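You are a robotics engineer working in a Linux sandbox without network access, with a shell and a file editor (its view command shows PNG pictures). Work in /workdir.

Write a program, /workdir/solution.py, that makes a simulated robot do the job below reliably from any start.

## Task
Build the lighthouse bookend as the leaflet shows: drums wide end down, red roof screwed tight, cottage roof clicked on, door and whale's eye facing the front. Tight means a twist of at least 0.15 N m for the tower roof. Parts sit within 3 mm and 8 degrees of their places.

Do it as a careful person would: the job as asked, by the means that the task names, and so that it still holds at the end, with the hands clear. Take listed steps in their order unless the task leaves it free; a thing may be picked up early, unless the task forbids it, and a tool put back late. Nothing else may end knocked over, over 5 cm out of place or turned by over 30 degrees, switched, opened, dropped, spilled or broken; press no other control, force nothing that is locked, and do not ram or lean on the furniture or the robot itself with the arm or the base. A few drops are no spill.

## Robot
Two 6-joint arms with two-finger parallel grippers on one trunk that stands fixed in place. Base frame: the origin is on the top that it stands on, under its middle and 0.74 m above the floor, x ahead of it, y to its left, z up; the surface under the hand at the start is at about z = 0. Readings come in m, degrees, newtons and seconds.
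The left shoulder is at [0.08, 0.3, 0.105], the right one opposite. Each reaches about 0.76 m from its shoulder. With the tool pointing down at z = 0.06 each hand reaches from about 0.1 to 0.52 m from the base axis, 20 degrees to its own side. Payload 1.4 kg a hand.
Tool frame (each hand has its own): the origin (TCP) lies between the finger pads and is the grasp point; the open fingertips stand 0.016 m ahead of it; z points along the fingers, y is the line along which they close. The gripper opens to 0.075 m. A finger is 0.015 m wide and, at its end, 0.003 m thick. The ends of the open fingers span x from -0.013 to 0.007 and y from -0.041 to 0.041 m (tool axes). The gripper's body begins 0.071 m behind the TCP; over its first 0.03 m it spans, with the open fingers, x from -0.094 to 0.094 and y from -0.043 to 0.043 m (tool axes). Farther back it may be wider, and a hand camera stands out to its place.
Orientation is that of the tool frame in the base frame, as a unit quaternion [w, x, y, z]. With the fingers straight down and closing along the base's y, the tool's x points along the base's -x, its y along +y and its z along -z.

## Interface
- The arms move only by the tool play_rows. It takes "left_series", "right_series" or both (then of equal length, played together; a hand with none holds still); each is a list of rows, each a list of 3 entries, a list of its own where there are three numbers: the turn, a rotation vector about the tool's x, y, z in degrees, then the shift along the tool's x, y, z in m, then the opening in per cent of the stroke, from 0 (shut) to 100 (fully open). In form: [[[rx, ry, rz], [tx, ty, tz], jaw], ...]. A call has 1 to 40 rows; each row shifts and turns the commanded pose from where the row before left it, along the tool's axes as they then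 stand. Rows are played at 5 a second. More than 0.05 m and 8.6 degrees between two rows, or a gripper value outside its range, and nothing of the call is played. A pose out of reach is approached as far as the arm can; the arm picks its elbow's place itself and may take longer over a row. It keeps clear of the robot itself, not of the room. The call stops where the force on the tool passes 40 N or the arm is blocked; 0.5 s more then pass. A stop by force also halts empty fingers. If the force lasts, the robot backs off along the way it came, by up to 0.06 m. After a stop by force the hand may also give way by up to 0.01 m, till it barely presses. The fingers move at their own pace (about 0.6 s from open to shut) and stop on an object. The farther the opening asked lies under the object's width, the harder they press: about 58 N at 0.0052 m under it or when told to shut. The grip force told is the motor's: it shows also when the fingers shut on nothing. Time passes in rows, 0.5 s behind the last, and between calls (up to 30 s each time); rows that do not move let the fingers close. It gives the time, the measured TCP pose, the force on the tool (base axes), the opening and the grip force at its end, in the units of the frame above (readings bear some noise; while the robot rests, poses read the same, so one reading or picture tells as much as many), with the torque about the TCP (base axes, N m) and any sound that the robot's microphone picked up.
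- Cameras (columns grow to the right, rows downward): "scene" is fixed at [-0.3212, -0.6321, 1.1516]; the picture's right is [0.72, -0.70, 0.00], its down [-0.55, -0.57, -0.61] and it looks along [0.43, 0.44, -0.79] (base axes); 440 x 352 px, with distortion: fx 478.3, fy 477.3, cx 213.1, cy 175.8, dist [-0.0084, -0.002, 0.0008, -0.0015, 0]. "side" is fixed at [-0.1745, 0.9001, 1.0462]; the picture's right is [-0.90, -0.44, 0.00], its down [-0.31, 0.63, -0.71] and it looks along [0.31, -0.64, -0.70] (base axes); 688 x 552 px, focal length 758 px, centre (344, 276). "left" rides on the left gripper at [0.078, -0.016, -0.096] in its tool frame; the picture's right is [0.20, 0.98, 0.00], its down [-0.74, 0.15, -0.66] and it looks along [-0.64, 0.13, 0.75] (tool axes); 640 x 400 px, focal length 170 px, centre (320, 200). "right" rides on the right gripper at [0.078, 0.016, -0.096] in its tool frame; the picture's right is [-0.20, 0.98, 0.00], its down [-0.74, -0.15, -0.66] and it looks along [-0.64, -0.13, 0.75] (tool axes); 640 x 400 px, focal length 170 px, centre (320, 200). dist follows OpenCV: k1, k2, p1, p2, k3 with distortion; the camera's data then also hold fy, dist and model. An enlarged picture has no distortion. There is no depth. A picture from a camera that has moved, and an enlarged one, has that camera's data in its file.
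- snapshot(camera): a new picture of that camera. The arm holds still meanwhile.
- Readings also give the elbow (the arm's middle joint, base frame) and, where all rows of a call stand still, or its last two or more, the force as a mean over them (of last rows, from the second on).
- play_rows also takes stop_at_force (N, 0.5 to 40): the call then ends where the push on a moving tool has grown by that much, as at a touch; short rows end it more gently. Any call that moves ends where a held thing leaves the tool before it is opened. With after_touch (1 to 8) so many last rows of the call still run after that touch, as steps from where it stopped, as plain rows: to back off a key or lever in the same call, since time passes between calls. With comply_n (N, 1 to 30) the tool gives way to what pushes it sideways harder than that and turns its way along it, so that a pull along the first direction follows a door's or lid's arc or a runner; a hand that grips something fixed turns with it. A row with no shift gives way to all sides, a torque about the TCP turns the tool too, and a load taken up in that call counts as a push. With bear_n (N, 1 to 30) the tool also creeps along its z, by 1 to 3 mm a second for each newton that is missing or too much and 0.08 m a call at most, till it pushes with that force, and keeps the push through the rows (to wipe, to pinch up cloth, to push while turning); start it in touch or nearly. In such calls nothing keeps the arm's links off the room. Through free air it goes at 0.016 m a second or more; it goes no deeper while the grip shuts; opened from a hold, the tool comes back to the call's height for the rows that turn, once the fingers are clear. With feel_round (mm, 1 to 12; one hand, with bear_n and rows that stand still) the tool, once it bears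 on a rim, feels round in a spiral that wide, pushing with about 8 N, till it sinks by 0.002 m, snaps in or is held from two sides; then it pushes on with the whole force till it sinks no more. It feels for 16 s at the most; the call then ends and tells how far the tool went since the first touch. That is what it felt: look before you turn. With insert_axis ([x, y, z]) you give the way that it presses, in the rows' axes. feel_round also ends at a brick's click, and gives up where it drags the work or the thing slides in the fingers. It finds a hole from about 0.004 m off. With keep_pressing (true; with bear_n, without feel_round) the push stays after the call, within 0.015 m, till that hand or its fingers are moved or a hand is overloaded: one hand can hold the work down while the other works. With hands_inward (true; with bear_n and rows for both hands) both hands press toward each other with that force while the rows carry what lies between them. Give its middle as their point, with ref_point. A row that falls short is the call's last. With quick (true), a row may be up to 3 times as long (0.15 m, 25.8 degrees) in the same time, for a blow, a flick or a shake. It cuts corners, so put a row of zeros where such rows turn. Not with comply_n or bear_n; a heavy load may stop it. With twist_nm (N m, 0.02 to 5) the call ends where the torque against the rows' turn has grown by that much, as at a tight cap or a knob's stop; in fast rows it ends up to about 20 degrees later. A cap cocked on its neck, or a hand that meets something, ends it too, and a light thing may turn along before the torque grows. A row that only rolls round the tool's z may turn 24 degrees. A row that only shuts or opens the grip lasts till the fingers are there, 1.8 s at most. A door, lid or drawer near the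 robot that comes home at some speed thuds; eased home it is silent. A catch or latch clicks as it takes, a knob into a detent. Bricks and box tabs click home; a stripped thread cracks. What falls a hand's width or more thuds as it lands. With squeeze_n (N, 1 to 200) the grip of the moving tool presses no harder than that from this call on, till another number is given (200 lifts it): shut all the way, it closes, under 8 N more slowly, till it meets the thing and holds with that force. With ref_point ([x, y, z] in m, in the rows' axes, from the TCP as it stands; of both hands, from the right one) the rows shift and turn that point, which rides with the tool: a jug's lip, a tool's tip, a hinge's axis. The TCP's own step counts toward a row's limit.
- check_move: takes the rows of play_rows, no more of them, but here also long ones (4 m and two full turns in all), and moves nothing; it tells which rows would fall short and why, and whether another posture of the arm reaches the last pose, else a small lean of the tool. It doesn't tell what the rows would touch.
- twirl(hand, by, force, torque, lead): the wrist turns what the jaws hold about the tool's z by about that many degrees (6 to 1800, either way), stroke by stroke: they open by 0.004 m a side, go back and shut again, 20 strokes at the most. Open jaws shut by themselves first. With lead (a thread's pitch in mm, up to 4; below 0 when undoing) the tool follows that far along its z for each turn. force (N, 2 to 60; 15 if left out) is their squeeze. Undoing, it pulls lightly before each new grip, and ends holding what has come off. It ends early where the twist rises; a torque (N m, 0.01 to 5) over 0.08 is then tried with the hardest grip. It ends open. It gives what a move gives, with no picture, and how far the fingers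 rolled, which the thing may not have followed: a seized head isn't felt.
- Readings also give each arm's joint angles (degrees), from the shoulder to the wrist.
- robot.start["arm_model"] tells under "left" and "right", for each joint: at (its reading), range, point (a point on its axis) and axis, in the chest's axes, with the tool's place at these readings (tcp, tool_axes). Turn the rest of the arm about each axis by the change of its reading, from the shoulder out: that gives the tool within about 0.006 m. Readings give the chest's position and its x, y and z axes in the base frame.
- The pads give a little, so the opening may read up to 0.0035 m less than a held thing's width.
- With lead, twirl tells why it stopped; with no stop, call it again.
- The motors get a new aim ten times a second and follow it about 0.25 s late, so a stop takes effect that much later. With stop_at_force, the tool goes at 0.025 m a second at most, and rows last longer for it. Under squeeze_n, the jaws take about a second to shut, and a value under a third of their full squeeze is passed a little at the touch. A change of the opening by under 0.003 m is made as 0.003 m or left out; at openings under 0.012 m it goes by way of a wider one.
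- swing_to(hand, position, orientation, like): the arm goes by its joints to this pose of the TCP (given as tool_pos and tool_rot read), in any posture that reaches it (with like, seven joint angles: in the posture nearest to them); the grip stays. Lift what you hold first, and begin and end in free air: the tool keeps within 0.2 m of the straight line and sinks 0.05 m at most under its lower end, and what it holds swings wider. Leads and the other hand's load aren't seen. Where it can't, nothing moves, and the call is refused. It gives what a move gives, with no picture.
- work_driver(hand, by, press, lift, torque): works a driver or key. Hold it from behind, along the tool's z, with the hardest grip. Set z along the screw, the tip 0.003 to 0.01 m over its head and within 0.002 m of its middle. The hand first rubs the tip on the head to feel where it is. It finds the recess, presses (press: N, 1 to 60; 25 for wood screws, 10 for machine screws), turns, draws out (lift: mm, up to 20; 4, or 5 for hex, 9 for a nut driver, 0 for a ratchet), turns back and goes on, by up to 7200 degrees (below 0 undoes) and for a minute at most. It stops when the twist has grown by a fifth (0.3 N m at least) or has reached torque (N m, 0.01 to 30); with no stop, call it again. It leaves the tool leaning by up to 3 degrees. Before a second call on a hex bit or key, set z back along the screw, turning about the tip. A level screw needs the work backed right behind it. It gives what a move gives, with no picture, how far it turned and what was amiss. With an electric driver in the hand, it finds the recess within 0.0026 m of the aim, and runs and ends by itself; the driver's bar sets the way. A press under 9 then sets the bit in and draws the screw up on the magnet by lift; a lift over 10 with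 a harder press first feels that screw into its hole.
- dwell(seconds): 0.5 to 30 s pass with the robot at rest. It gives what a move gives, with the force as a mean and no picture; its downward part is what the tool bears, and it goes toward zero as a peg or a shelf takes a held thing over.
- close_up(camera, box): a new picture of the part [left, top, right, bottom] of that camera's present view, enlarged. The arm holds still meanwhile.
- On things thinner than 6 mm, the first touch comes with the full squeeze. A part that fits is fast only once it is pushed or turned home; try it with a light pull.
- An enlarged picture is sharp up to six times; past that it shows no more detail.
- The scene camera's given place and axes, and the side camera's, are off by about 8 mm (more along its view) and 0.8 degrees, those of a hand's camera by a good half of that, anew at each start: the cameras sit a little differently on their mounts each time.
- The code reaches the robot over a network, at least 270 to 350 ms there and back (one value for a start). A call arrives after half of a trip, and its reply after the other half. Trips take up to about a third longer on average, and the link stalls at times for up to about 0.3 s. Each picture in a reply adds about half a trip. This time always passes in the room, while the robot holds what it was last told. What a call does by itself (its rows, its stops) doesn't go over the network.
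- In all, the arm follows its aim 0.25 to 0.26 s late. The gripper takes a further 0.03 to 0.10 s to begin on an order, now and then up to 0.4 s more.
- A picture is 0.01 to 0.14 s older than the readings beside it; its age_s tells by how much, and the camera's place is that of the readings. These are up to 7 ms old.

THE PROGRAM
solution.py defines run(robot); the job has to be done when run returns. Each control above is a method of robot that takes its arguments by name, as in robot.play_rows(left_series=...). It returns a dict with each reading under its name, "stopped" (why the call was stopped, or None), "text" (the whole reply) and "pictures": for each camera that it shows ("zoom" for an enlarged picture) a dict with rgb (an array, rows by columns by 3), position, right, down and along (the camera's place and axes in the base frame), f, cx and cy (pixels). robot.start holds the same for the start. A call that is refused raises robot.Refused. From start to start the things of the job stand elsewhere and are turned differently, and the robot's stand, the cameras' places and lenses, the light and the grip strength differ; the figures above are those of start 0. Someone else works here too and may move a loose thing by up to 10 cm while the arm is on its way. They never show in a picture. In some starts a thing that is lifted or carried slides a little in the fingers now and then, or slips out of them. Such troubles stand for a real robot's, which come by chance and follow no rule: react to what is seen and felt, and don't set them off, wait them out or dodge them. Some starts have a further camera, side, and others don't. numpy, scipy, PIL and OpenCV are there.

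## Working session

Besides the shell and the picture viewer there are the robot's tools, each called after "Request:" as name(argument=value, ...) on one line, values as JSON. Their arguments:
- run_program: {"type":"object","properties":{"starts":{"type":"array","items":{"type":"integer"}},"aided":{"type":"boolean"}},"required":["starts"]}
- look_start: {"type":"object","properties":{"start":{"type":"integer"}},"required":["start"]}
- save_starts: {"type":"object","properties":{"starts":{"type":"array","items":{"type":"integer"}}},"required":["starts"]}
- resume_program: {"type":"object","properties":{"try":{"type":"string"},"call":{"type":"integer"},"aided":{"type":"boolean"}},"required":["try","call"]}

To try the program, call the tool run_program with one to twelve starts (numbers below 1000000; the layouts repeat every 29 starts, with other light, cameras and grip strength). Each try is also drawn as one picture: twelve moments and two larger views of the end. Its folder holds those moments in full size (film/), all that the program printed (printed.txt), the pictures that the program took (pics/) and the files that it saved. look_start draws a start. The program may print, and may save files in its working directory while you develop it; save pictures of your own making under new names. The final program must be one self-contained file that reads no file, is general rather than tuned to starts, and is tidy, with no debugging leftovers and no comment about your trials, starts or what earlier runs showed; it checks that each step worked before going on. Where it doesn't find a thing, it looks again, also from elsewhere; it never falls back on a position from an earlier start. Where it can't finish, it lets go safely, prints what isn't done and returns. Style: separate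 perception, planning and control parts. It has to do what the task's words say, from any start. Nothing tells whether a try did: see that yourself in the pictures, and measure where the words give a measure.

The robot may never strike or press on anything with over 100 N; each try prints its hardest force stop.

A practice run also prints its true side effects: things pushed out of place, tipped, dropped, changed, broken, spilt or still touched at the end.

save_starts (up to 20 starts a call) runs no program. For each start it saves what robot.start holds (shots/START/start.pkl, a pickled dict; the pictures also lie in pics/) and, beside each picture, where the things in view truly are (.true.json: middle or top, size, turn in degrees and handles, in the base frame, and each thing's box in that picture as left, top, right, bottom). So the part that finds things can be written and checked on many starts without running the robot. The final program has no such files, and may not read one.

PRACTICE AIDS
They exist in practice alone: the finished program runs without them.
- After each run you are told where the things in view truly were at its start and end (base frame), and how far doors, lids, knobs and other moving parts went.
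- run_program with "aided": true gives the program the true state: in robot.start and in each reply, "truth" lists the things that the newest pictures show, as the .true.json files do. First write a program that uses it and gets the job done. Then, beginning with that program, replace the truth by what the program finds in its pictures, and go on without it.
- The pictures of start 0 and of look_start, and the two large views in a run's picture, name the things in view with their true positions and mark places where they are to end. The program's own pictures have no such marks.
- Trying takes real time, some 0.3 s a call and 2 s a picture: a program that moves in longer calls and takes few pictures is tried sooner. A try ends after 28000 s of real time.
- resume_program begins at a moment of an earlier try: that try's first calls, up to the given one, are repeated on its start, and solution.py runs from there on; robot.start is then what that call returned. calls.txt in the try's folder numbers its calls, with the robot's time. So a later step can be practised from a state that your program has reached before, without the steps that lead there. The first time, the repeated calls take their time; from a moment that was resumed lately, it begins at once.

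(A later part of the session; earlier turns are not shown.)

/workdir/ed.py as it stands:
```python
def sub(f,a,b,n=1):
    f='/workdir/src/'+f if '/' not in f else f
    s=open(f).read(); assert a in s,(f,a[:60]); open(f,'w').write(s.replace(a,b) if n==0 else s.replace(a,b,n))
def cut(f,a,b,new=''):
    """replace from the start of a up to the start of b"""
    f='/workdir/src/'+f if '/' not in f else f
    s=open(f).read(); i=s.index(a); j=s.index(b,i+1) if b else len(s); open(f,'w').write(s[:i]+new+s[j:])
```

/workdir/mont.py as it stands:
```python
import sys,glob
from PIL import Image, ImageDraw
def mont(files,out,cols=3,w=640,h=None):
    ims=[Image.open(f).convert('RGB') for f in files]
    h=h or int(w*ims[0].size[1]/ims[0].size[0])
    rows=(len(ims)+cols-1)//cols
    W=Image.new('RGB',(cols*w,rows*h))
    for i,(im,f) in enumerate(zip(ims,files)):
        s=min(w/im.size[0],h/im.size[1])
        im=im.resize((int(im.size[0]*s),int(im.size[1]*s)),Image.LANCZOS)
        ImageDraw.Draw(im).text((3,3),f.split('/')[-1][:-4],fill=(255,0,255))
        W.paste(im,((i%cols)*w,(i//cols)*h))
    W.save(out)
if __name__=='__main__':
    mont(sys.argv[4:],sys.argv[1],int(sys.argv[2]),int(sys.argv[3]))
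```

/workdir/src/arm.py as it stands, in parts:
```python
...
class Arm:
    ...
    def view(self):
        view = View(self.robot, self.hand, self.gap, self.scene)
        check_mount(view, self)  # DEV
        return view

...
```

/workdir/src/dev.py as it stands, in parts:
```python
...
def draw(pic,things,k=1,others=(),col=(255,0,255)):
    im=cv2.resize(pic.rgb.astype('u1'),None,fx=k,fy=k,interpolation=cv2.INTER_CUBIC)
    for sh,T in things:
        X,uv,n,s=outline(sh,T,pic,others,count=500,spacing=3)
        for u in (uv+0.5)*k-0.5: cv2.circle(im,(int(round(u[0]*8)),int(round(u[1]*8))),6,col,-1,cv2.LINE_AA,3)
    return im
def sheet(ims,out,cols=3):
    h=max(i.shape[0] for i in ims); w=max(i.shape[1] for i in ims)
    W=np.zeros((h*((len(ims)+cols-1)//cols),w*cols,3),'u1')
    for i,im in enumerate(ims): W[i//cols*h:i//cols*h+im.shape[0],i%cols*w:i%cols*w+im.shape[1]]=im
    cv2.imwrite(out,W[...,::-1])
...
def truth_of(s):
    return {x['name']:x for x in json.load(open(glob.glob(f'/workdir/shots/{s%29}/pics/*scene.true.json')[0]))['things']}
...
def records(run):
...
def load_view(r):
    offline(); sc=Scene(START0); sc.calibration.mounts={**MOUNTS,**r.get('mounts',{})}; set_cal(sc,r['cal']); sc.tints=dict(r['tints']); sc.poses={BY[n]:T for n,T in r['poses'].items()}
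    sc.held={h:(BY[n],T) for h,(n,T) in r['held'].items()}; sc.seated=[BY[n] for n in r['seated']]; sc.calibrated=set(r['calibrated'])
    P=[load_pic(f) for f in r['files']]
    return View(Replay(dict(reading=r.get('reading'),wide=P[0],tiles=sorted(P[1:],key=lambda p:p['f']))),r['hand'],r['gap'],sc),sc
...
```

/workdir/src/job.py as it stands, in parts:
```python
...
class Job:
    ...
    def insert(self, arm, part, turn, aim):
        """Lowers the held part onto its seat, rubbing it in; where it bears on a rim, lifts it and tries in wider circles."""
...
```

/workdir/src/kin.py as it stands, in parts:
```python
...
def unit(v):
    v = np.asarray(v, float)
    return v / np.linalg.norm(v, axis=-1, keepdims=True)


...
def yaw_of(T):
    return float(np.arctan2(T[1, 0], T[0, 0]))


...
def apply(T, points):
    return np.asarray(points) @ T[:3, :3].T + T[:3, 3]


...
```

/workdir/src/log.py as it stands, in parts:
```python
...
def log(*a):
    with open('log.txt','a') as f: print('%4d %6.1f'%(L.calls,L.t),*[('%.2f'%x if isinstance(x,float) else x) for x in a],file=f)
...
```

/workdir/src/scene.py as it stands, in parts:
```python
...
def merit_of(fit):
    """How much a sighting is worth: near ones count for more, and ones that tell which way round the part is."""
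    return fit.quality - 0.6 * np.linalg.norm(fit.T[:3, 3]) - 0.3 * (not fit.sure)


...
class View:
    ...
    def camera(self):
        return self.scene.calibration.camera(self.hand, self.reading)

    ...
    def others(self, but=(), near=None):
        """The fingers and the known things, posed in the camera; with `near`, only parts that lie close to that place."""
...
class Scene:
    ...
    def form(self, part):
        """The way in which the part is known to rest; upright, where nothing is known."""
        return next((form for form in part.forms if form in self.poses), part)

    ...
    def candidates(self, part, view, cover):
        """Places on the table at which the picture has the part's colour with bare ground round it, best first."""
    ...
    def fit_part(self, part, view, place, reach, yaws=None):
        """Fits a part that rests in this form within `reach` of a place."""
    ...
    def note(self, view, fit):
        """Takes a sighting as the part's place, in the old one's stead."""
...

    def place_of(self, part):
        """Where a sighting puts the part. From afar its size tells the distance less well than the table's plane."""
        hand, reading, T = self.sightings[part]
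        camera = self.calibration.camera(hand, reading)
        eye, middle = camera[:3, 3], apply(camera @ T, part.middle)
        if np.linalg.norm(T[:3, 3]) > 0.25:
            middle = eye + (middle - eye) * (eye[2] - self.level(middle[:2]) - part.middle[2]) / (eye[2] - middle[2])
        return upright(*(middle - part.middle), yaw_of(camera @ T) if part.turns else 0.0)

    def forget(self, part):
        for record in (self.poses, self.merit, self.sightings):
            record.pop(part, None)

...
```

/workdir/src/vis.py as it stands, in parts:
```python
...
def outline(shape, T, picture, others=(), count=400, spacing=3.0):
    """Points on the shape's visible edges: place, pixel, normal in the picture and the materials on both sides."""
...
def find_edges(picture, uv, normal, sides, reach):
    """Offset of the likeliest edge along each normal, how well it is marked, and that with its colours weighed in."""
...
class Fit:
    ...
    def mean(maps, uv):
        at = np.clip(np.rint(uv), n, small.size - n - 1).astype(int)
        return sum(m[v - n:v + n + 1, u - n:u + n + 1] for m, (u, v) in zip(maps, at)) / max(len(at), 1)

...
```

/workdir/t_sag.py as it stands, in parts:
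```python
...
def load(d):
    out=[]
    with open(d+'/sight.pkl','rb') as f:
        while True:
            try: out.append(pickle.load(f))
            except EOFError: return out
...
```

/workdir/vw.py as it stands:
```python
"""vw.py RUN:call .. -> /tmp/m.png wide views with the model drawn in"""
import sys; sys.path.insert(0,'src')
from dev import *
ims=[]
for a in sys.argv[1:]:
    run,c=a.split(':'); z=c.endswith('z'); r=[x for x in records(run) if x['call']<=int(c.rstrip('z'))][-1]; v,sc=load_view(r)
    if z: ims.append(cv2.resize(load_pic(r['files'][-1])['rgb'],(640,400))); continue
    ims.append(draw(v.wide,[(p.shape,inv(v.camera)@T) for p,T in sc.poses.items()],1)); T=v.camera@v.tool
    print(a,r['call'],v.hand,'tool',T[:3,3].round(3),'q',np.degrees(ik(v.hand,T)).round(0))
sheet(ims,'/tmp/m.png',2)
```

Request:
run_program(starts=[54,57,63,76,51,61,36,69], aided=true)

```text
start 54: the program ran to its end; ended at 1144 s after 797 calls; force stops 0; side effects: none; picture: runs/044_start54/film.png
truly, at the start (base frame, m): bookend base middle [0.367, 0.269, 0.083], turned 26.0 degrees; rock disc middle [0.161, 0.493, 0.007], turned -45.0 degrees; large red drum middle [0.341, 0.622, 0.018], turned 155.0 degrees; large white drum middle [0.37, 0.516, 0.018], turned 134.0 degrees; small red drum middle [0.355, 0.445, 0.016], turned -90.0 degrees; small white drum middle [0.265, 0.615, 0.016], turned -90.0 degrees; gallery disc middle [0.253, 0.438, 0.012], turned -30.0 degrees; lantern drum middle [0.445, 0.487, 0.016], turned -90.0 degrees; toy cottage middle [0.235, 0.057, 0.023], turned -105.0 degrees; toy whale middle [0.209, -0.009, 0.025], turned -11.0 degrees; tower roof middle [0.445, 0.573, 0.022], turned -90.0 degrees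; cottage roof middle [0.341, 0.028, 0.017], turned -105.0 degrees; tower tray middle [0.355, 0.53, 0.006], turned -90.0 degrees; island tray middle [0.296, -0.022, 0.01], turned -105.0 degrees
truly, at the end (base frame, m): bookend base middle [0.367, 0.269, 0.083], turned 26.0 degrees; rock disc middle [0.339, 0.276, 0.031], turned -47.0 degrees; large red drum middle [0.34, 0.276, 0.05], turned 106.0 degrees; large white drum middle [0.34, 0.276, 0.074], turned 101.0 degrees; small red drum middle [0.339, 0.275, 0.096], turned -124.0 degrees; small white drum middle [0.339, 0.276, 0.116], turned -140.0 degrees; gallery disc middle [0.339, 0.276, 0.131], turned -78.0 degrees; lantern drum middle [0.339, 0.276, 0.147], turned -139.0 degrees; toy cottage middle [0.416, 0.321, 0.041], turned 26.0 degrees; toy whale middle [0.422, 0.253, 0.031], turned 26.0 degrees; tower roof middle [0.34, 0.276, 0.172], turned -137.0 degrees; cottage roof middle [0.416, 0.321, 0.061], turned -154.0 degrees; tower tray middle [0.355, 0.53, 0.006], turned -90.0 degrees
The bookend is built.

start 57: the program ran to its end; ended at 1169 s after 769 calls; force stops 0; side effects: none; picture: runs/044_start57/film.png
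truly, at the start (base frame, m): bookend base middle [0.283, 0.175, 0.083], turned 12.0 degrees; rock disc middle [0.458, 0.158, 0.007], turned 94.0 degrees; large red drum middle [0.312, 0.524, 0.018], turned -83.0 degrees; large white drum middle [0.323, 0.44, 0.018], turned -83.0 degrees; small red drum middle [0.346, 0.361, 0.016], turned 138.0 degrees; small white drum middle [0.222, 0.512, 0.016], turned -83.0 degrees; gallery disc middle [0.271, 0.359, 0.012], turned -32.0 degrees; lantern drum middle [0.398, 0.42, 0.016], turned -67.0 degrees; toy cottage middle [0.208, -0.008, 0.023], turned -99.0 degrees; toy whale middle [0.189, -0.124, 0.027], turned -99.0 degrees; tower roof middle [0.391, 0.486, 0.022], turned 125.0 degrees; cottage roof middle [0.284, -0.007, 0.017], turned -41.0 degrees; tower tray middle [0.323, 0.44, 0.006], turned -83.0 degrees; lighthouse bookend leaflet middle [0.624, 0.176, 0.133], turned -90.0 degrees; island tray middle [0.277, -0.08, 0.01], turned -99.0 degrees
truly, at the end (base frame, m): bookend base middle [0.283, 0.175, 0.083], turned 12.0 degrees; rock disc middle [0.258, 0.188, 0.031], turned 39.0 degrees; large red drum middle [0.258, 0.188, 0.05], turned -159.0 degrees; large white drum middle [0.258, 0.188, 0.074], turned -143.0 degrees; small red drum middle [0.258, 0.188, 0.096], turned 91.0 degrees; small white drum middle [0.258, 0.188, 0.116], turned -140.0 degrees; gallery disc middle [0.257, 0.188, 0.131], turned -103.0 degrees; lantern drum middle [0.258, 0.188, 0.147], turned -114.0 degrees; toy cottage middle [0.342, 0.214, 0.041], turned 11.0 degrees; toy whale middle [0.332, 0.147, 0.031], turned 12.0 degrees; tower roof middle [0.258, 0.188, 0.172], turned 65.0 degrees; cottage roof middle [0.342,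 0.214, 0.061], turned 12.0 degrees; tower tray middle [0.323, 0.44, 0.006], turned -83.0 degrees
The bookend is built.

start 63: the program ran to its end; ended at 1418 s after 906 calls; force stops 0; side effects: none; picture: runs/044_start63/film.png
truly, at the start (base frame, m): bookend base middle [0.255, 0.0, 0.083], turned 10.0 degrees; rock disc middle [0.289, -0.136, 0.007], turned 12.0 degrees; large red drum middle [0.338, 0.345, 0.018], turned -86.0 degrees; large white drum middle [0.344, 0.26, 0.018], turned -86.0 degrees; small red drum middle [0.359, 0.185, 0.016], turned -68.0 degrees; small white drum middle [0.248, 0.338, 0.016], turned -86.0 degrees; gallery disc middle [0.617, 0.184, 0.006], turned -170.0 degrees; lantern drum middle [0.437, 0.223, 0.016], turned -86.0 degrees; toy cottage middle [0.204, -0.254, 0.023], turned -22.0 degrees; toy whale middle [0.206, -0.384, 0.027], turned -89.0 degrees; tower roof middle [0.431, 0.309, 0.022], turned -86.0 degrees; cottage roof middle [0.318, -0.239, 0.017], turned -134.0 degrees; tower tray middle [0.344, 0.26, 0.006], turned -86.0 degrees; island tray middle [0.285, -0.325, 0.01], turned -89.0 degrees; lighthouse bookend leaflet middle [0.624, -0.097, 0.133], turned -89.0 degrees
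truly, at the end (base frame, m): bookend base middle [0.255, 0.0, 0.083], turned 10.0 degrees; rock disc middle [0.23, 0.014, 0.031], turned 20.0 degrees; large red drum middle [0.23, 0.014, 0.05], turned -171.0 degrees; large white drum middle [0.23, 0.014, 0.074], turned -137.0 degrees; small red drum middle [0.23, 0.014, 0.096], turned -173.0 degrees; small white drum middle [0.23, 0.014, 0.116], turned 164.0 degrees; gallery disc middle [0.23, 0.014, 0.131], turned 141.0 degrees; lantern drum middle [0.23, 0.014, 0.147], turned -137.0 degrees; toy cottage middle [0.315, 0.037, 0.041], turned 10.0 degrees; toy whale middle [0.303, -0.03, 0.031], turned 10.0 degrees; tower roof middle [0.23, 0.014, 0.172], turned 179.0 degrees; cottage roof middle [0.315, 0.037, 0.061], turned 9.0 degrees; island tray middle [0.285, -0.325, 0.01], turned -89.0 degrees; tower tray middle [0.344, 0.26, 0.006], turned -86.0 degrees
Setback: the cottage roof does not go onto its seat
The bookend is built.

start 76: the program ran to its end; ended at 1199 s after 802 calls; force stops 0; side effects: none; picture: runs/044_start76/film.png
truly, at the start (base frame, m): bookend base middle [0.359, 0.275, 0.083], turned -169.0 degrees; rock disc middle [0.393, 0.715, 0.007], turned -43.0 degrees; large red drum middle [0.291, 0.625, 0.018], turned 81.0 degrees; large white drum middle [0.276, 0.522, 0.018], turned -87.0 degrees; small red drum middle [0.281, 0.437, 0.016], turned -87.0 degrees; small white drum middle [0.182, 0.603, 0.016], turned -87.0 degrees; gallery disc middle [0.481, 0.54, 0.006], turned 8.0 degrees; lantern drum middle [0.368, 0.484, 0.016], turned -87.0 degrees; toy cottage middle [0.229, 0.068, 0.023], turned -80.0 degrees; toy whale middle [0.176, -0.057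, 0.027], turned -108.0 degrees; tower roof middle [0.364, 0.57, 0.022], turned -87.0 degrees; cottage roof middle [0.328, 0.016, 0.017], turned 165.0 degrees; tower tray middle [0.276, 0.522, 0.006], turned -87.0 degrees; island tray middle [0.27, -0.026, 0.01], turned -108.0 degrees
truly, at the end (base frame, m): bookend base middle [0.36, 0.275, 0.083], turned -170.0 degrees; rock disc middle [0.385, 0.262, 0.031], turned -109.0 degrees; large red drum middle [0.385, 0.262, 0.05], turned -10.0 degrees; large white drum middle [0.385, 0.262, 0.074], turned -136.0 degrees; small red drum middle [0.385, 0.262, 0.096], turned -111.0 degrees; small white drum middle [0.385, 0.262, 0.116], turned -168.0 degrees; gallery disc middle [0.386, 0.262, 0.131], turned -8.0 degrees; lantern drum middle [0.385, 0.262, 0.147], turned -121.0 degrees; toy cottage middle [0.3, 0.238, 0.041], turned -170.0 degrees; toy whale middle [0.312, 0.305, 0.031], turned -170.0 degrees; tower roof middle [0.385, 0.262, 0.172], turned -145.0 degrees; cottage roof middle [0.3, 0.238, 0.061], turned -170.0 degrees; tower tray middle [0.276, 0.522, 0.006], turned -87.0 degrees
The bookend is built.

start 51: the program crashed; ended at 198 s after 167 calls; force stops 0; side effects: none; picture: runs/044_start51/film.png
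truly, at the start (base frame, m): bookend base middle [0.373, -0.182, 0.083], turned 1.0 degrees; rock disc middle [0.115, -0.052, 0.007], turned 152.0 degrees; large red drum middle [0.298, 0.181, 0.018], turned -100.0 degrees; large white drum middle [0.284, 0.098, 0.018], turned -100.0 degrees; small red drum middle [0.269, 0.014, 0.016], turned -100.0 degrees; small white drum middle [0.21, 0.197, 0.016], turned -100.0 degrees; gallery disc middle [0.171, -0.171, 0.006], turned 79.0 degrees; lantern drum middle [0.374, 0.027, 0.016], turned -110.0 degrees; toy cottage middle [0.238, -0.443, 0.023], turned -148.0 degrees; toy whale middle [0.265, -0.54, 0.027], turned -69.0 degrees; tower roof middle [0.392, 0.141, 0.022], turned -175.0 degrees; cottage roof middle [0.326, -0.391, 0.017], turned -69.0 degrees; island tray middle [0.319, -0.458, 0.01], turned -69.0 degrees; tower tray middle [0.284, 0.098, 0.006], turned -100.0 degrees; lighthouse bookend leaflet middle [0.624, -0.15, 0.133], turned -90.0 degrees
truly, at the end (base frame, m): bookend base middle [0.373, -0.182, 0.083], turned 1.0 degrees; rock disc middle [0.115, -0.052, 0.007], turned 152.0 degrees; large red drum middle [0.298, 0.181, 0.018], turned -100.0 degrees; large white drum middle [0.284, 0.098, 0.018], turned -100.0 degrees; small red drum middle [0.269, 0.014, 0.016], turned -100.0 degrees; small white drum middle [0.21, 0.197, 0.016], turned -100.0 degrees; gallery disc middle [0.171, -0.171, 0.006], turned 79.0 degrees; lantern drum middle [0.374, 0.027, 0.016], turned -110.0 degrees; toy cottage middle [0.238, -0.443, 0.023], turned -148.0 degrees; toy whale middle [0.265, -0.54, 0.027], turned -69.0 degrees; tower roof middle [0.392, 0.141, 0.022], turned -175.0 degrees; cottage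 roof middle [0.326, -0.391, 0.017], turned -69.0 degrees; tower tray middle [0.284, 0.098, 0.006], turned -100.0 degrees; island tray middle [0.319, -0.458, 0.01], turned -69.0 degrees
Traceback (most recent call last):
  File "/workdir/src/job.py", line 534, in run
    job.work()
    ~~~~~~~~^^
  File "/workdir/src/job.py", line 508, in work
    self.tighten() if step == 'tighten' else self.build_in(step)
                                             ~~~~~~~~~~~~~^^^^^^
  File "/workdir/src/job.py", line 384, in build_in
    leg, self.goes_in_hand = self.come_over(part), 0
                             ~~~~~~~~~~~~~~^^^^^^
  File "/workdir/src/job.py", line 179, in come_over
    scene.find_parts(view, [whole])
    ~~~~~~~~~~~~~~~~^^^^^^^^^^^^^^^
  File "/workdir/src/scene.py", line 427, in find_parts
    self.offer(view, self.fit_forms(part, view, place - part.middle, reach))
    ~~~~~~~~~~^^^^^^^^^^^^^^^^^^^^^^^^^^^^^^^^^^^^^^^^^^^^^^^^^^^^^^^^^^^^^^
  File "/workdir/src/scene.py", line 320, in offer
    known, place = self.form(fit.part.whole), (view.camera @ fit.T)[:2, 3]
                             ^^^^^^^^^^^^^^
AttributeError: 'NoneType' object has no attribute 'whole'

start 61: the simulator could not run this start; take another

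start 36: the program ran to its end; ended at 1269 s after 788 calls; force stops 0; side effects: none; picture: runs/044_start36/film.png
truly, at the start (base frame, m): bookend base middle [0.21, -0.092, 0.083], turned -171.0 degrees; rock disc middle [0.263, 0.177, 0.013], turned 2.0 degrees; large red drum middle [0.335, 0.303, 0.018], turned -85.0 degrees; large white drum middle [0.342, 0.218, 0.018], turned -85.0 degrees; small red drum middle [0.348, 0.133, 0.016], turned -85.0 degrees; small white drum middle [0.245, 0.295, 0.016], turned -85.0 degrees; gallery disc middle [0.44, -0.145, 0.006], turned 165.0 degrees; lantern drum middle [0.426, 0.187, 0.016], turned 1.0 degrees; toy cottage middle [0.21, -0.359, 0.023], turned -93.0 degrees; toy whale middle [0.203, -0.476, 0.027], turned -93.0 degrees; tower roof middle [0.41, 0.26, 0.022], turned 2.0 degrees; cottage roof middle [0.32, -0.366, 0.017], turned -93.0 degrees; tower tray middle [0.342, 0.218, 0.006], turned -85.0 degrees; island tray middle [0.287, -0.424, 0.01], turned -93.0 degrees; lighthouse bookend leaflet middle [0.63, -0.12, 0.133], turned -91.0 degrees
truly, at the end (base frame, m): bookend base middle [0.209, -0.092, 0.083], turned -171.0 degrees; rock disc middle [0.234, -0.107, 0.031], turned -5.0 degrees; large red drum middle [0.234, -0.106, 0.05], turned -177.0 degrees; large white drum middle [0.234, -0.107, 0.074], turned -136.0 degrees; small red drum middle [0.234, -0.106, 0.096], turned -91.0 degrees; small white drum middle [0.234, -0.106, 0.116], turned -176.0 degrees; gallery disc middle [0.234, -0.107, 0.131], turned -171.0 degrees; lantern drum middle [0.234, -0.106, 0.147], turned -51.0 degrees; toy cottage middle [0.148, -0.128, 0.041], turned -171.0 degrees; toy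 whale middle [0.161, -0.061, 0.031], turned -171.0 degrees; tower roof middle [0.234, -0.107, 0.172], turned -60.0 degrees; cottage roof middle [0.148, -0.128, 0.061], turned 9.0 degrees; island tray middle [0.286, -0.424, 0.01], turned -94.0 degrees; tower tray middle [0.342, 0.218, 0.006], turned -85.0 degrees
The bookend is built.

start 69: the program ran to its end; ended at 1369 s after 896 calls; force stops 0; side effects: none; picture: runs/044_start69/film.png
truly, at the start (base frame, m): bookend base middle [0.248, 0.124, 0.083], turned -161.0 degrees; rock disc middle [0.172, 0.305, 0.007], turned -40.0 degrees; large red drum middle [0.288, 0.544, 0.018], turned -94.0 degrees; large white drum middle [0.281, 0.459, 0.018], turned -94.0 degrees; small red drum middle [0.275, 0.375, 0.016], turned -94.0 degrees; small white drum middle [0.218, 0.566, 0.016], turned -5.0 degrees; gallery disc middle [0.104, 0.502, 0.006], turned -6.0 degrees; lantern drum middle [0.368, 0.41, 0.016], turned -94.0 degrees; toy cottage middle [0.231, -0.076, 0.023], turned -93.0 degrees; toy whale middle [0.249, -0.133, 0.025], turned 26.0 degrees; tower roof middle [0.374, 0.496, 0.022], turned -94.0 degrees; cottage roof middle [0.359, -0.104, 0.017], turned -114.0 degrees; lighthouse bookend leaflet middle [0.611, 0.259, 0.133], turned -88.0 degrees; island tray middle [0.307, -0.141, 0.01], turned -93.0 degrees; tower tray middle [0.281, 0.459, 0.006], turned -94.0 degrees
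truly, at the end (base frame, m): bookend base middle [0.248, 0.124, 0.083], turned -161.0 degrees; rock disc middle [0.275, 0.114, 0.031], turned -57.0 degrees; large red drum middle [0.275, 0.114, 0.05], turned -167.0 degrees; large white drum middle [0.275, 0.114, 0.074], turned -112.0 degrees; small red drum middle [0.275, 0.114, 0.096], turned 177.0 degrees; small white drum middle [0.275, 0.114, 0.116], turned -167.0 degrees; gallery disc middle [0.275, 0.114, 0.131], turned 136.0 degrees; lantern drum middle [0.275, 0.114, 0.147], turned -149.0 degrees; toy cottage middle [0.194, 0.078, 0.041], turned -162.0 degrees; toy whale middle [0.196, 0.146, 0.031], turned -161.0 degrees; tower roof middle [0.275, 0.114, 0.172], turned -172.0 degrees; cottage roof middle [0.194, 0.078, 0.061], turned -161.0 degrees; tower tray middle [0.281, 0.459, 0.006], turned -94.0 degrees; island tray middle [0.307, -0.141, 0.01], turned -93.0 degrees
Setback: the arm finds no way
Setback: the fingers do not get beside the rock disc
Setback: the arm finds no way
Setback: the arm finds no way
The bookend is built.
```

```bash
cd /workdir; python - <<'E'
from ed import *
cut('scene.py',"        known, place = self.form(fit.part.whole)","    def place_of",'''        if fit.quality < 0.5:
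            return
        known, place = self.form(fit.part.whole), (view.camera @ fit.T)[:2, 3]
        rivals = [other for other in self.sightings if other is not known and np.linalg.norm(self.poses[other][:2, 3] - place) < 0.02]
        if all(self.merit.get(other, -1) < merit_of(fit) for other in [known, *rivals]):
            for other in rivals:
                self.forget(other)
            self.note(view, fit)

''')
E
./sm 044; W=220 ./lg 044_start51
```

```text
== 044_start36 picks 12 aims 63 strokes 12 end  786 1259.3
== 044_start51 picks 4 aims 0 strokes 0 end  167  186.7
  93  109.8 HUNT whale [ 0.15  0.22 -0.01]
== 044_start54 picks 12 aims 63 strokes 14 end  795 1137.6
== 044_start57 picks 11 aims 65 strokes 14 end  767 1163.0
== 044_start63 picks 11 aims 92 strokes 17 end  904 1401.9
 284  419.1 SETBACK the cottage roof does not go onto its seat
== 044_start69 picks 21 aims 58 strokes 11 end  894 1353.9
 323  454.4 SETBACK the arm finds no way
 336  480.0 SETBACK the fingers do not get beside the rock disc
 349  491.3 SETBACK the arm finds no way
 361  508.2 SETBACK the arm finds no way
== 044_start76 picks 13 aims 63 strokes 12 end  800 1192.0
 8 16.0 base put anew False
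 8 16.0 survey left True 0.99 [0.01 0.16 0.56 2.36 0.26 0.12] [12.95 -0.91 -0.14]
 27 32.4 survey left True 1.00 [0.02 0.11 0.52 2.52 0.16 0.57] [13.31 -1.02 -0.54]
 32 38.5 survey left True 0.99 [-0.06 0.14 0.33 2.63 -0.09 0.5 ] [12.37 0.28 -0.74]
 36 43.7 survey left True 0.92 [-0.03 -0.06 -0.03 3.2 -0.55 0.98] [11.89 1.05 -2.84]
 41 51.0 survey left True None [-0.03 -0.06 -0.03 3.2 -0.55 0.98] [11.89 1.05 -2.84]
 50 60.7 survey right True 0.95 [ 0.45 0. 0.58 4.41 -3.12 -1.92] [20.55 7.74 -3.4 ]
 55 69.2 survey right True 0.96 [ 0.42 0.03 0.58 4.49 -3.16 -2.17] [20.85 8.21 -3.35]
 60 75.0 survey right True 0.96 [ 1.06 -0.04 0.25 4.81 -3.22 -0.93] [19.6 5.43 -4.16]
 65 80.1 survey right True 0.96 [ 1.1 -0.04 -0.24 5.29 -2.94 -0.57] [17.8 4.63 -5.46]
 70 86.7 survey right True None [ 1.1 -0.04 -0.24 5.29 -2.94 -0.57] [17.8 4.63 -5.46]
 71 91.6 found [0.47 0.77 0.76 0.69 0.65 0.66 0.65 0.59 0.51 0.57 0.73] 0
 71 91.6 PICK whale 0 left -20 0 5.32
 76 101.0 look whale 0 0.73 True [-0.1 -3.5 179.5 deg | -1.7 -1.0 -17.4 mm] true [0.265, -0.54, 0.027] -69.0
 76 101.0 PICK whale 0 left -5 12 7.56
 81 109.8 look whale 0 0.59 True [-0.7 0.0 0.6 deg | 8.4 0.1 -1.9 mm] true [0.265, -0.54, 0.027] -69.0
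 85 109.8 forms whale 0.45 [0.17 0.15 0.16 0.16]
 89 109.8 forms whale 0.40 [0.11 0.27 0.13 0.13]
 93 109.8 forms whale 0.43 [0.11 0.2 0.11 0.13]
 93 109.8 HUNT whale [ 0.15 0.22 -0.01]
 97 127.0 survey left True 0.99 [-0.28 -0.06 -0.04 3.19 -0.58 1.12] [12.4 1.11 -2.91]
 101 127.0 forms whale 0.40 [0.2 0.19 0. 0.15]
 105 127.0 forms whale 0.43 [0.22 0.16 0.12 0.16]
 109 127.0 forms whale 0.39 [0.12 0.1 0.2 0.12]
 110 127.0 near whale 0.14 0.12 [0.4 7.4 -0.3 deg | 6.7 -0.4 -1.0 mm]
 110 127.0 SEAT whale 0.99 0.07 [0.4 7.4 -0.3 deg | 6.7 -0.4 -1.0 mm] true [0.265, -0.54, 0.027] -69.0
 114 141.2 survey left True 0.97 [-0.21 -0.03 -0.04 3.21 -0.55 1.17] [12.2 0.72 -3.08]
 118 141.2 forms whale 0.49 [0.32 0.46 0. 0.42]
 122 141.2 forms whale 0.50 [0.37 0.25 0. 0.26]
 126 141.2 forms whale 0.65 [0.28 0.27 0.26 0.23]
 127 141.2 near whale 0.20 0.19 [-3.4 -1.9 0.5 deg | 9.9 -11.9 10.0 mm]
 127 141.2 SEAT whale 0.97 0.10 [-3.4 -1.9 0.5 deg | 9.9 -11.9 10.0 mm] true [0.265, -0.54, 0.027] -69.0
 131 156.4 survey left True 1.00 [-0.21 -0.04 -0.06 3.23 -0.54 1.2 ] [12.15 0.67 -3.13]
 135 156.4 forms whale 0.44 [0.16 0.21 0.1 0.15]
 139 156.4 forms whale 0.44 [0.21 0.26 0.13 0.18]
 143 156.4 forms whale 0.36 [0.57 0.24 0.08 0.25]
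 143 156.4 SEAT not shown whale 1.00
 143 156.4 PICK whale 0 left -20 0 5.46
 151 175.8 forms whale 0.21 [0.54 0.29 0.15 0.18]
 151 175.8 look whale 0 0.63 True [-0.3 -4.1 179.4 deg | -6.1 -1.2 -8.4 mm] true [0.265, -0.54, 0.027] -69.0
 151 175.8 PICK whale 0 left -20 12 7.52
 159 186.7 forms whale 0.21 [0.57 0.36 0.15 0.2 ]
 159 186.7 look whale 0 0.57 True [-1.0 0.2 0.2 deg | -3.4 -1.0 -9.4 mm] true [0.265, -0.54, 0.027] -69.0
 163 186.7 forms whale 0.49 [0.56 0.36 0.23 0.28]
 167 186.7 forms whale 0.42 [0.26 0.23 0.16 0.26]
```

```bash
cd /workdir && ls runs/044_start51/*.jpg | head -20; python vw.py 044_start51:36 044_start51:41 044_start51:65 044_start51:70 && python mont.py /tmp/m2.png 3 600 runs/044_start51/d00[1-3]*.jpg
```

```text
runs/044_start51/d001_look_whale.jpg
runs/044_start51/d002_look_whale.jpg
runs/044_start51/d003_look_whale.jpg
runs/044_start51/d004_look_whale.jpg
runs/044_start51/d005_near_whale.jpg
runs/044_start51/d006_near_whale.jpg
runs/044_start51/d007_look_whale.jpg
runs/044_start51/d008_look_whale.jpg
runs/044_start51/d009_look_whale.jpg
runs/044_start51/d010_look_whale.jpg
runs/044_start51/d011_look_stand.jpg
runs/044_start51/d012_look_whale.jpg
runs/044_start51/d013_look_whale.jpg
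runs/044_start51/d014_look_whale.jpg
runs/044_start51/d015_look_whale.jpg
runs/044_start51/d016_look_stand.jpg
044_start51:36 35 left tool [0.21 0.46 0.24] q [ 35. -25.  10.  84.   0.  90.]
044_start51:41 40 left tool [0.16 0.44 0.23] q [ 55. -25.  10.  84.   0.   0.]
044_start51:65 63 right tool [ 0.21 -0.46  0.24] q [-35. -25.  10.  84.  -0. -90.]
044_start51:70 67 right tool [ 0.16 -0.44  0.23] q [-55. -25.  10.  84.   0.  -0.]
```

View /tmp/m.png

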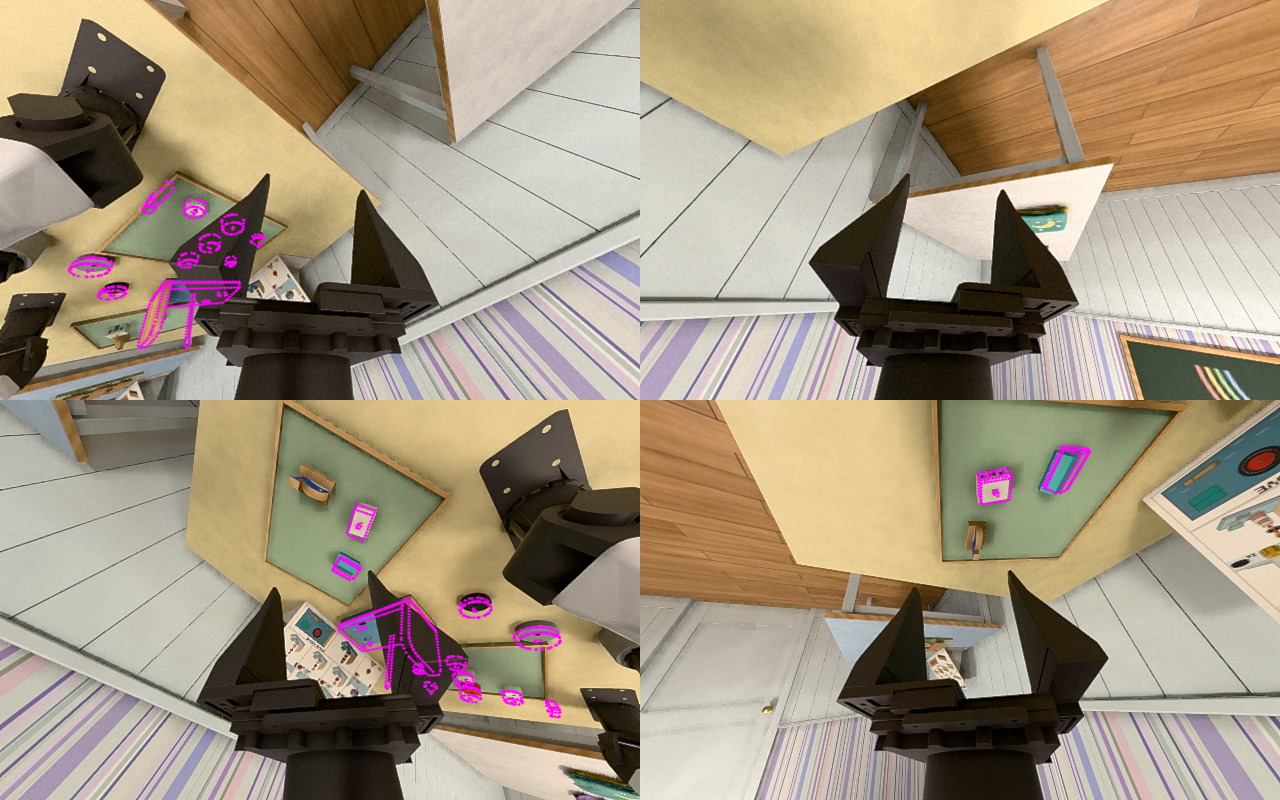

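View /tmp/m2.png

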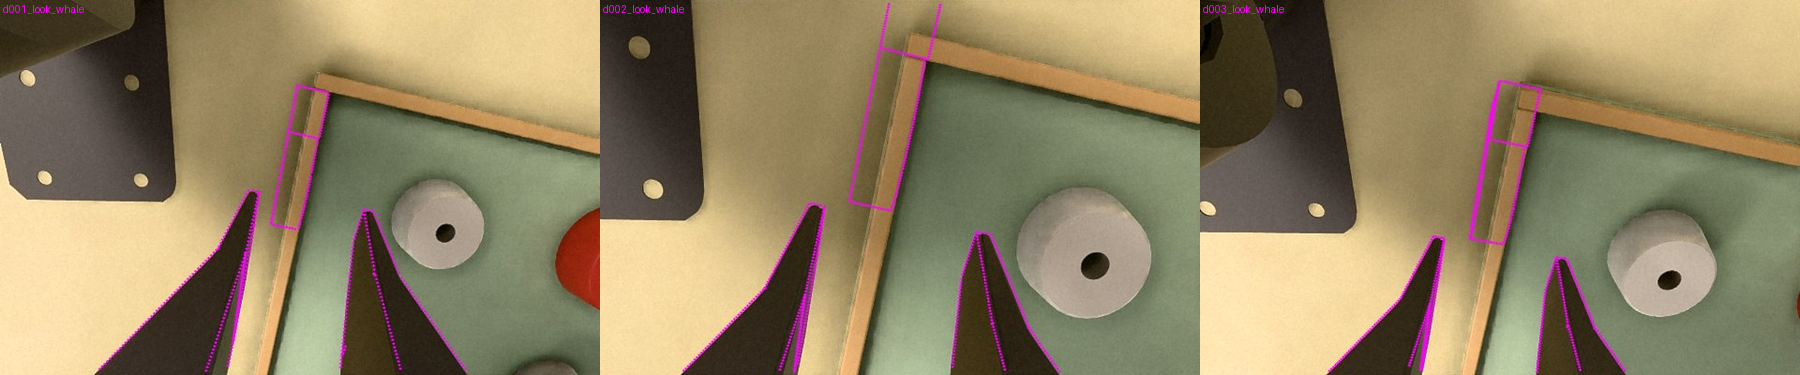

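```bash
cd /workdir && cat t_survey.py; cat > /tmp/t2.py <<'E'
import sys; sys.path.insert(0,'src')
from dev import *
import scene as S, vis, multiprocessing as mp
def least(fit,shape,pic,others):
    X,uv,n,sides=outline(shape,fit.T,pic,others,count=300)
    if len(X)<6: return 0,0
    z=apply(fit.T,X)[:,2]; off,mark,w=find_edges(pic,uv,n,sides,np.full(len(X),2.5)); g=np.maximum(1,0.0002*pic.f/z)
    hit=(np.abs(off)<1.2*g)&(mark>.25)
    import scipy.linalg as sl
    return sl.eigvalsh(n[hit].T@n[hit],n.T@n+1e-6*np.eye(2))[0], (w*hit).mean()
def one(run):
    out=[]; R=records(run); L=[l.split() for l in open(f'runs/{run}/log.txt')]
    end=[int(l[0]) for l in L if l[2]=='gripped']; end=end[0] if end else 150
    for r in R:
        if r['call']>end or r['hand'] not in r['calibrated']: continue
        view,sc=load_view(r); t=r['truth'].get('toy whale') or truth_of(int(run.split('start')[1]))['toy whale']
        sc.poses.pop(WHALE,None)
        cover=view.wide.cover(view.others(but=PARTS))
        for place in sc.candidates(WHALE,view,cover):
            f=sc.fit_part(WHALE,view,place-WHALE.middle,0.03)
            if f.quality>0.45:
                W=view.camera@f.T; ok=np.linalg.norm(W[:2,3]-t['centre'][:2])<0.04; dy=abs((np.degrees(yaw_of(W))-t['yaw']+180)%360-180)
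                out.append((run,r['call'],'true' if ok and dy<25 else 'turned' if ok else 'FALSE',np.linalg.norm(f.T[:3,3]),abs(unit(f.T[:3,3])@f.T[:3,1]),f.quality,f.colour,*least(f,WHALE.shape,view.last,view.others(but=[WHALE]))))
    return out
runs=[os.path.basename(d) for d in sorted(glob.glob('runs/0[34]*')) if os.path.basename(d)[:3] in('037','038','039','043','044') and os.path.exists(d+'/views.pkl')]
with mp.Pool(2) as p: O=sum(p.map(one,runs),[])
pickle.dump(O,open('/tmp/wh.pkl','wb'))
for o in O:
    if o[2]!='true': print(*o[:3],np.array(o[3:]))
A=np.array([o[3:] for o in O if o[2]=='true']); print(len(A)); print(np.percentile(A,[0,5,25,50,75],axis=0))
E
time python /tmp/t2.py
```

```text
import sys; sys.path.insert(0,'src')
from dev import *
offline()
for s in ([int(a) for a in sys.argv[1:]] or SURVEYS):
    TR=truth_of(s); log=survey(s); sc=Scene(); t0=time.time(); Replay.n=0; info=[]; done=set(); views=[]
    for i in (0,2,1,3,4,0,5,7,6,8,9,5):
        L=log[i]; v=View(Replay(L),L['h'],.075,sc); views.append(v)
        if v.hand not in done and sc.calibrate_fingers(v): done.add(v.hand)
        f=sc.find_base(v); info.append('%.2f'%f.quality if f else '-')
        if v.hand in sc.calibrated: sc.find_parts(v,PARTS)
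    print(s,'%.0fs'%(time.time()-t0),Replay.n,len(done),[sc.tints[h][:2].round(2).tolist() for h in HANDS],' '.join(info))
    o=[]
    for p in [BASE]+PARTS:
        if p not in sc.poses: o.append(p.name+' MISSING'); continue
        T=true_pose(TR,p); e=np.linalg.norm(sc.poses[p][:2,3]-T[:2,3])*1e3; a=np.degrees(yaw_of(inv(T)@sc.poses[p])*p.turns); a=(a+180)%360-180
        o.append('%.0f'%e+('/%.0f°'%a if p.turns else '')+'(%.2f)'%sc.merit.get(p,0))
    print('    ',' '.join(o))
    for v in views: v.robot=None
    pickle.dump((sc.calibration,{p.name:T for p,T in sc.poses.items()},sc.tints),open(f'tmp/scene{s}.pkl','wb'))
037_start13 45 FALSE [0.4  0.02 0.49 0.86 0.27 0.34]
037_start13 81 FALSE [0.47 0.77 0.46 0.53 0.37 0.15]
037_start13 96 FALSE [0.44 0.04 0.72 0.82 0.41 0.43]
037_start13 96 FALSE [0.36 0.07 0.47 0.76 0.29 0.18]
037_start13 101 FALSE [0.49 0.01 0.53 0.69 0.36 0.37]
037_start15 25 FALSE [0.43 0.01 0.51 0.81 0.14 0.34]
037_start15 69 FALSE [0.22 0.14 0.62 0.92 0.39 0.34]
037_start15 73 FALSE [0.22 0.16 0.47 0.91 0.09 0.27]
037_start19 73 FALSE [0.38 0.01 0.51 0.92 0.29 0.29]
037_start19 87 FALSE [0.21 0.1  0.72 0.9  0.65 0.46]
037_start19 91 FALSE [0.19 0.19 0.47 0.82 0.05 0.31]
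037_start19 91 FALSE [0.18 0.11 0.67 0.88 0.66 0.47]
037_start27 75 FALSE [0.35 0.01 0.73 0.91 0.71 0.5 ]
037_start27 75 turned [0.36 0.06 0.53 0.98 0.13 0.43]
037_start4 24 FALSE [0.44 0.01 0.53 0.84 0.1  0.38]
037_start4 24 FALSE [0.37 0.01 0.53 0.88 0.09 0.3 ]
037_start4 47 FALSE [0.41 0.1  0.56 0.72 0.31 0.31]
037_start4 47 FALSE [0.41 0.1  0.6  0.7  0.3  0.3 ]
037_start8 87 FALSE [0.35 0.06 0.45 0.83 0.43 0.23]
039_start12 44 FALSE [0.65 0.01 0.45 0.79 0.4  0.24]
039_start12 44 FALSE [0.41 0.04 0.46 0.68 0.41 0.16]
039_start16 94 turned [0.19 0.03 0.64 0.97 0.46 0.51]
039_start23 54 FALSE [0.35 0.06 0.47 0.8  0.1  0.31]
039_start23 54 FALSE [0.4  0.04 0.52 0.86 0.12 0.26]
039_start24 25 FALSE [0.46 0.01 0.54 0.81 0.24 0.31]
039_start24 25 FALSE [0.44 0.01 0.49 0.78 0.16 0.32]
043_start18 81 FALSE [0.2  0.03 0.47 0.91 0.1  0.34]
043_start25 67 FALSE [0.34 0.09 0.53 0.89 0.49 0.22]
043_start28 23 FALSE [0.43 0.   0.48 0.79 0.26 0.33]
043_start28 23 FALSE [0.33 0.   0.5  0.88 0.38 0.24]
043_start28 41 FALSE [0.54 0.83 0.47 0.99 0.37 0.22]
043_start28 59 turned [0.49 0.   0.6  0.73 0.54 0.22]
043_start28 59 FALSE [0.64 0.28 0.46 0.86 0.44 0.23]
043_start5 59 FALSE [0.35 0.03 0.65 0.83 0.32 0.45]
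043_start5 59 FALSE [0.35 0.03 0.69 0.82 0.23 0.46]
043_start5 67 FALSE [0.37 0.04 0.56 0.87 0.   0.29]
043_start5 67 FALSE [0.36 0.04 0.51 0.86 0.2  0.25]
044_start36 23 FALSE [0.35 0.02 0.56 0.9  0.09 0.43]
044_start36 23 FALSE [0.37 0.02 0.54 0.88 0.02 0.38]
044_start36 66 FALSE [0.74 0.02 0.46 0.59 0.43 0.16]
044_start36 75 turned [0.19 0.02 0.5  0.96 0.39 0.38]
044_start36 79 turned [0.21 0.03 0.55 0.94 0.44 0.39]
044_start51 26 FALSE [0.36 0.02 0.62 0.92 0.25 0.48]
044_start51 130 FALSE [0.36 0.04 0.49 0.9  0.22 0.37]
044_start54 42 FALSE [0.66 0.01 0.48 0.89 0.31 0.32]
044_start54 60 FALSE [0.34 0.17 0.47 0.71 0.42 0.21]
044_start54 76 FALSE [0.41 0.01 0.61 0.88 0.33 0.44]
044_start57 22 FALSE [0.44 0.01 0.55 0.83 0.19 0.3 ]
044_start63 25 FALSE [0.36 0.06 0.47 0.86 0.07 0.24]
044_start63 25 FALSE [0.38 0.05 0.52 0.8  0.06 0.24]
044_start63 25 FALSE [0.42 0.06 0.53 0.77 0.11 0.24]
044_start63 96 FALSE [0.23 0.04 0.47 0.92 0.29 0.31]
044_start69 48 FALSE [0.73 0.15 0.46 0.7  0.44 0.27]
044_start69 61 FALSE [0.35 0.18 0.58 0.87 0.54 0.34]
044_start69 61 FALSE [0.36 0.04 0.65 0.92 0.48 0.35]
044_start69 68 FALSE [0.44 0.18 0.48 0.76 0.31 0.23]
044_start69 77 FALSE [0.32 0.02 0.45 0.8  0.27 0.34]
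146
[[0.16 0.01 0.45 0.77 0.3  0.17]
 [0.17 0.03 0.57 0.8  0.47 0.28]
 [0.19 0.09 0.73 0.87 0.64 0.41]
 [0.33 0.18 0.85 0.94 0.8  0.55]
 [0.48 0.32 0.92 0.97 0.9  0.64]]
real	3m21.539s
user	6m11.775s
sys	0m1.500s
```

```bash
cd /workdir && cat > /tmp/t3.py <<'E'
import sys; sys.path.insert(0,'src')
from dev import *
O=pickle.load(open('/tmp/wh.pkl','rb')); ims=[]
for run,c in sorted({(o[0],o[1]) for o in O if o[2]=='FALSE' and o[5]>0.575}):
    r=[x for x in records(run) if x['call']==c][0]; view,sc=load_view(r); t=r['truth'].get('toy whale'); sc.poses.pop(WHALE,None)
    for place in sc.candidates(WHALE,view,view.wide.cover(view.others(but=PARTS))):
        f=sc.fit_part(WHALE,view,place-WHALE.middle,0.03); W=view.camera@f.T
        if f.quality>0.575 and np.linalg.norm(W[:2,3]-t['centre'][:2])>0.04:
            im=cv2.resize(draw(view.last,[(WHALE.shape,f.T)]),(400,250)); cv2.putText(im,'%s %d %.2f'%(run,c,f.quality),(3,18),0,.55,(255,255,255),1); ims.append(im)
sheet(ims,'/tmp/m.png',4)
E
python /tmp/t3.py
```

```text
(no output)
```

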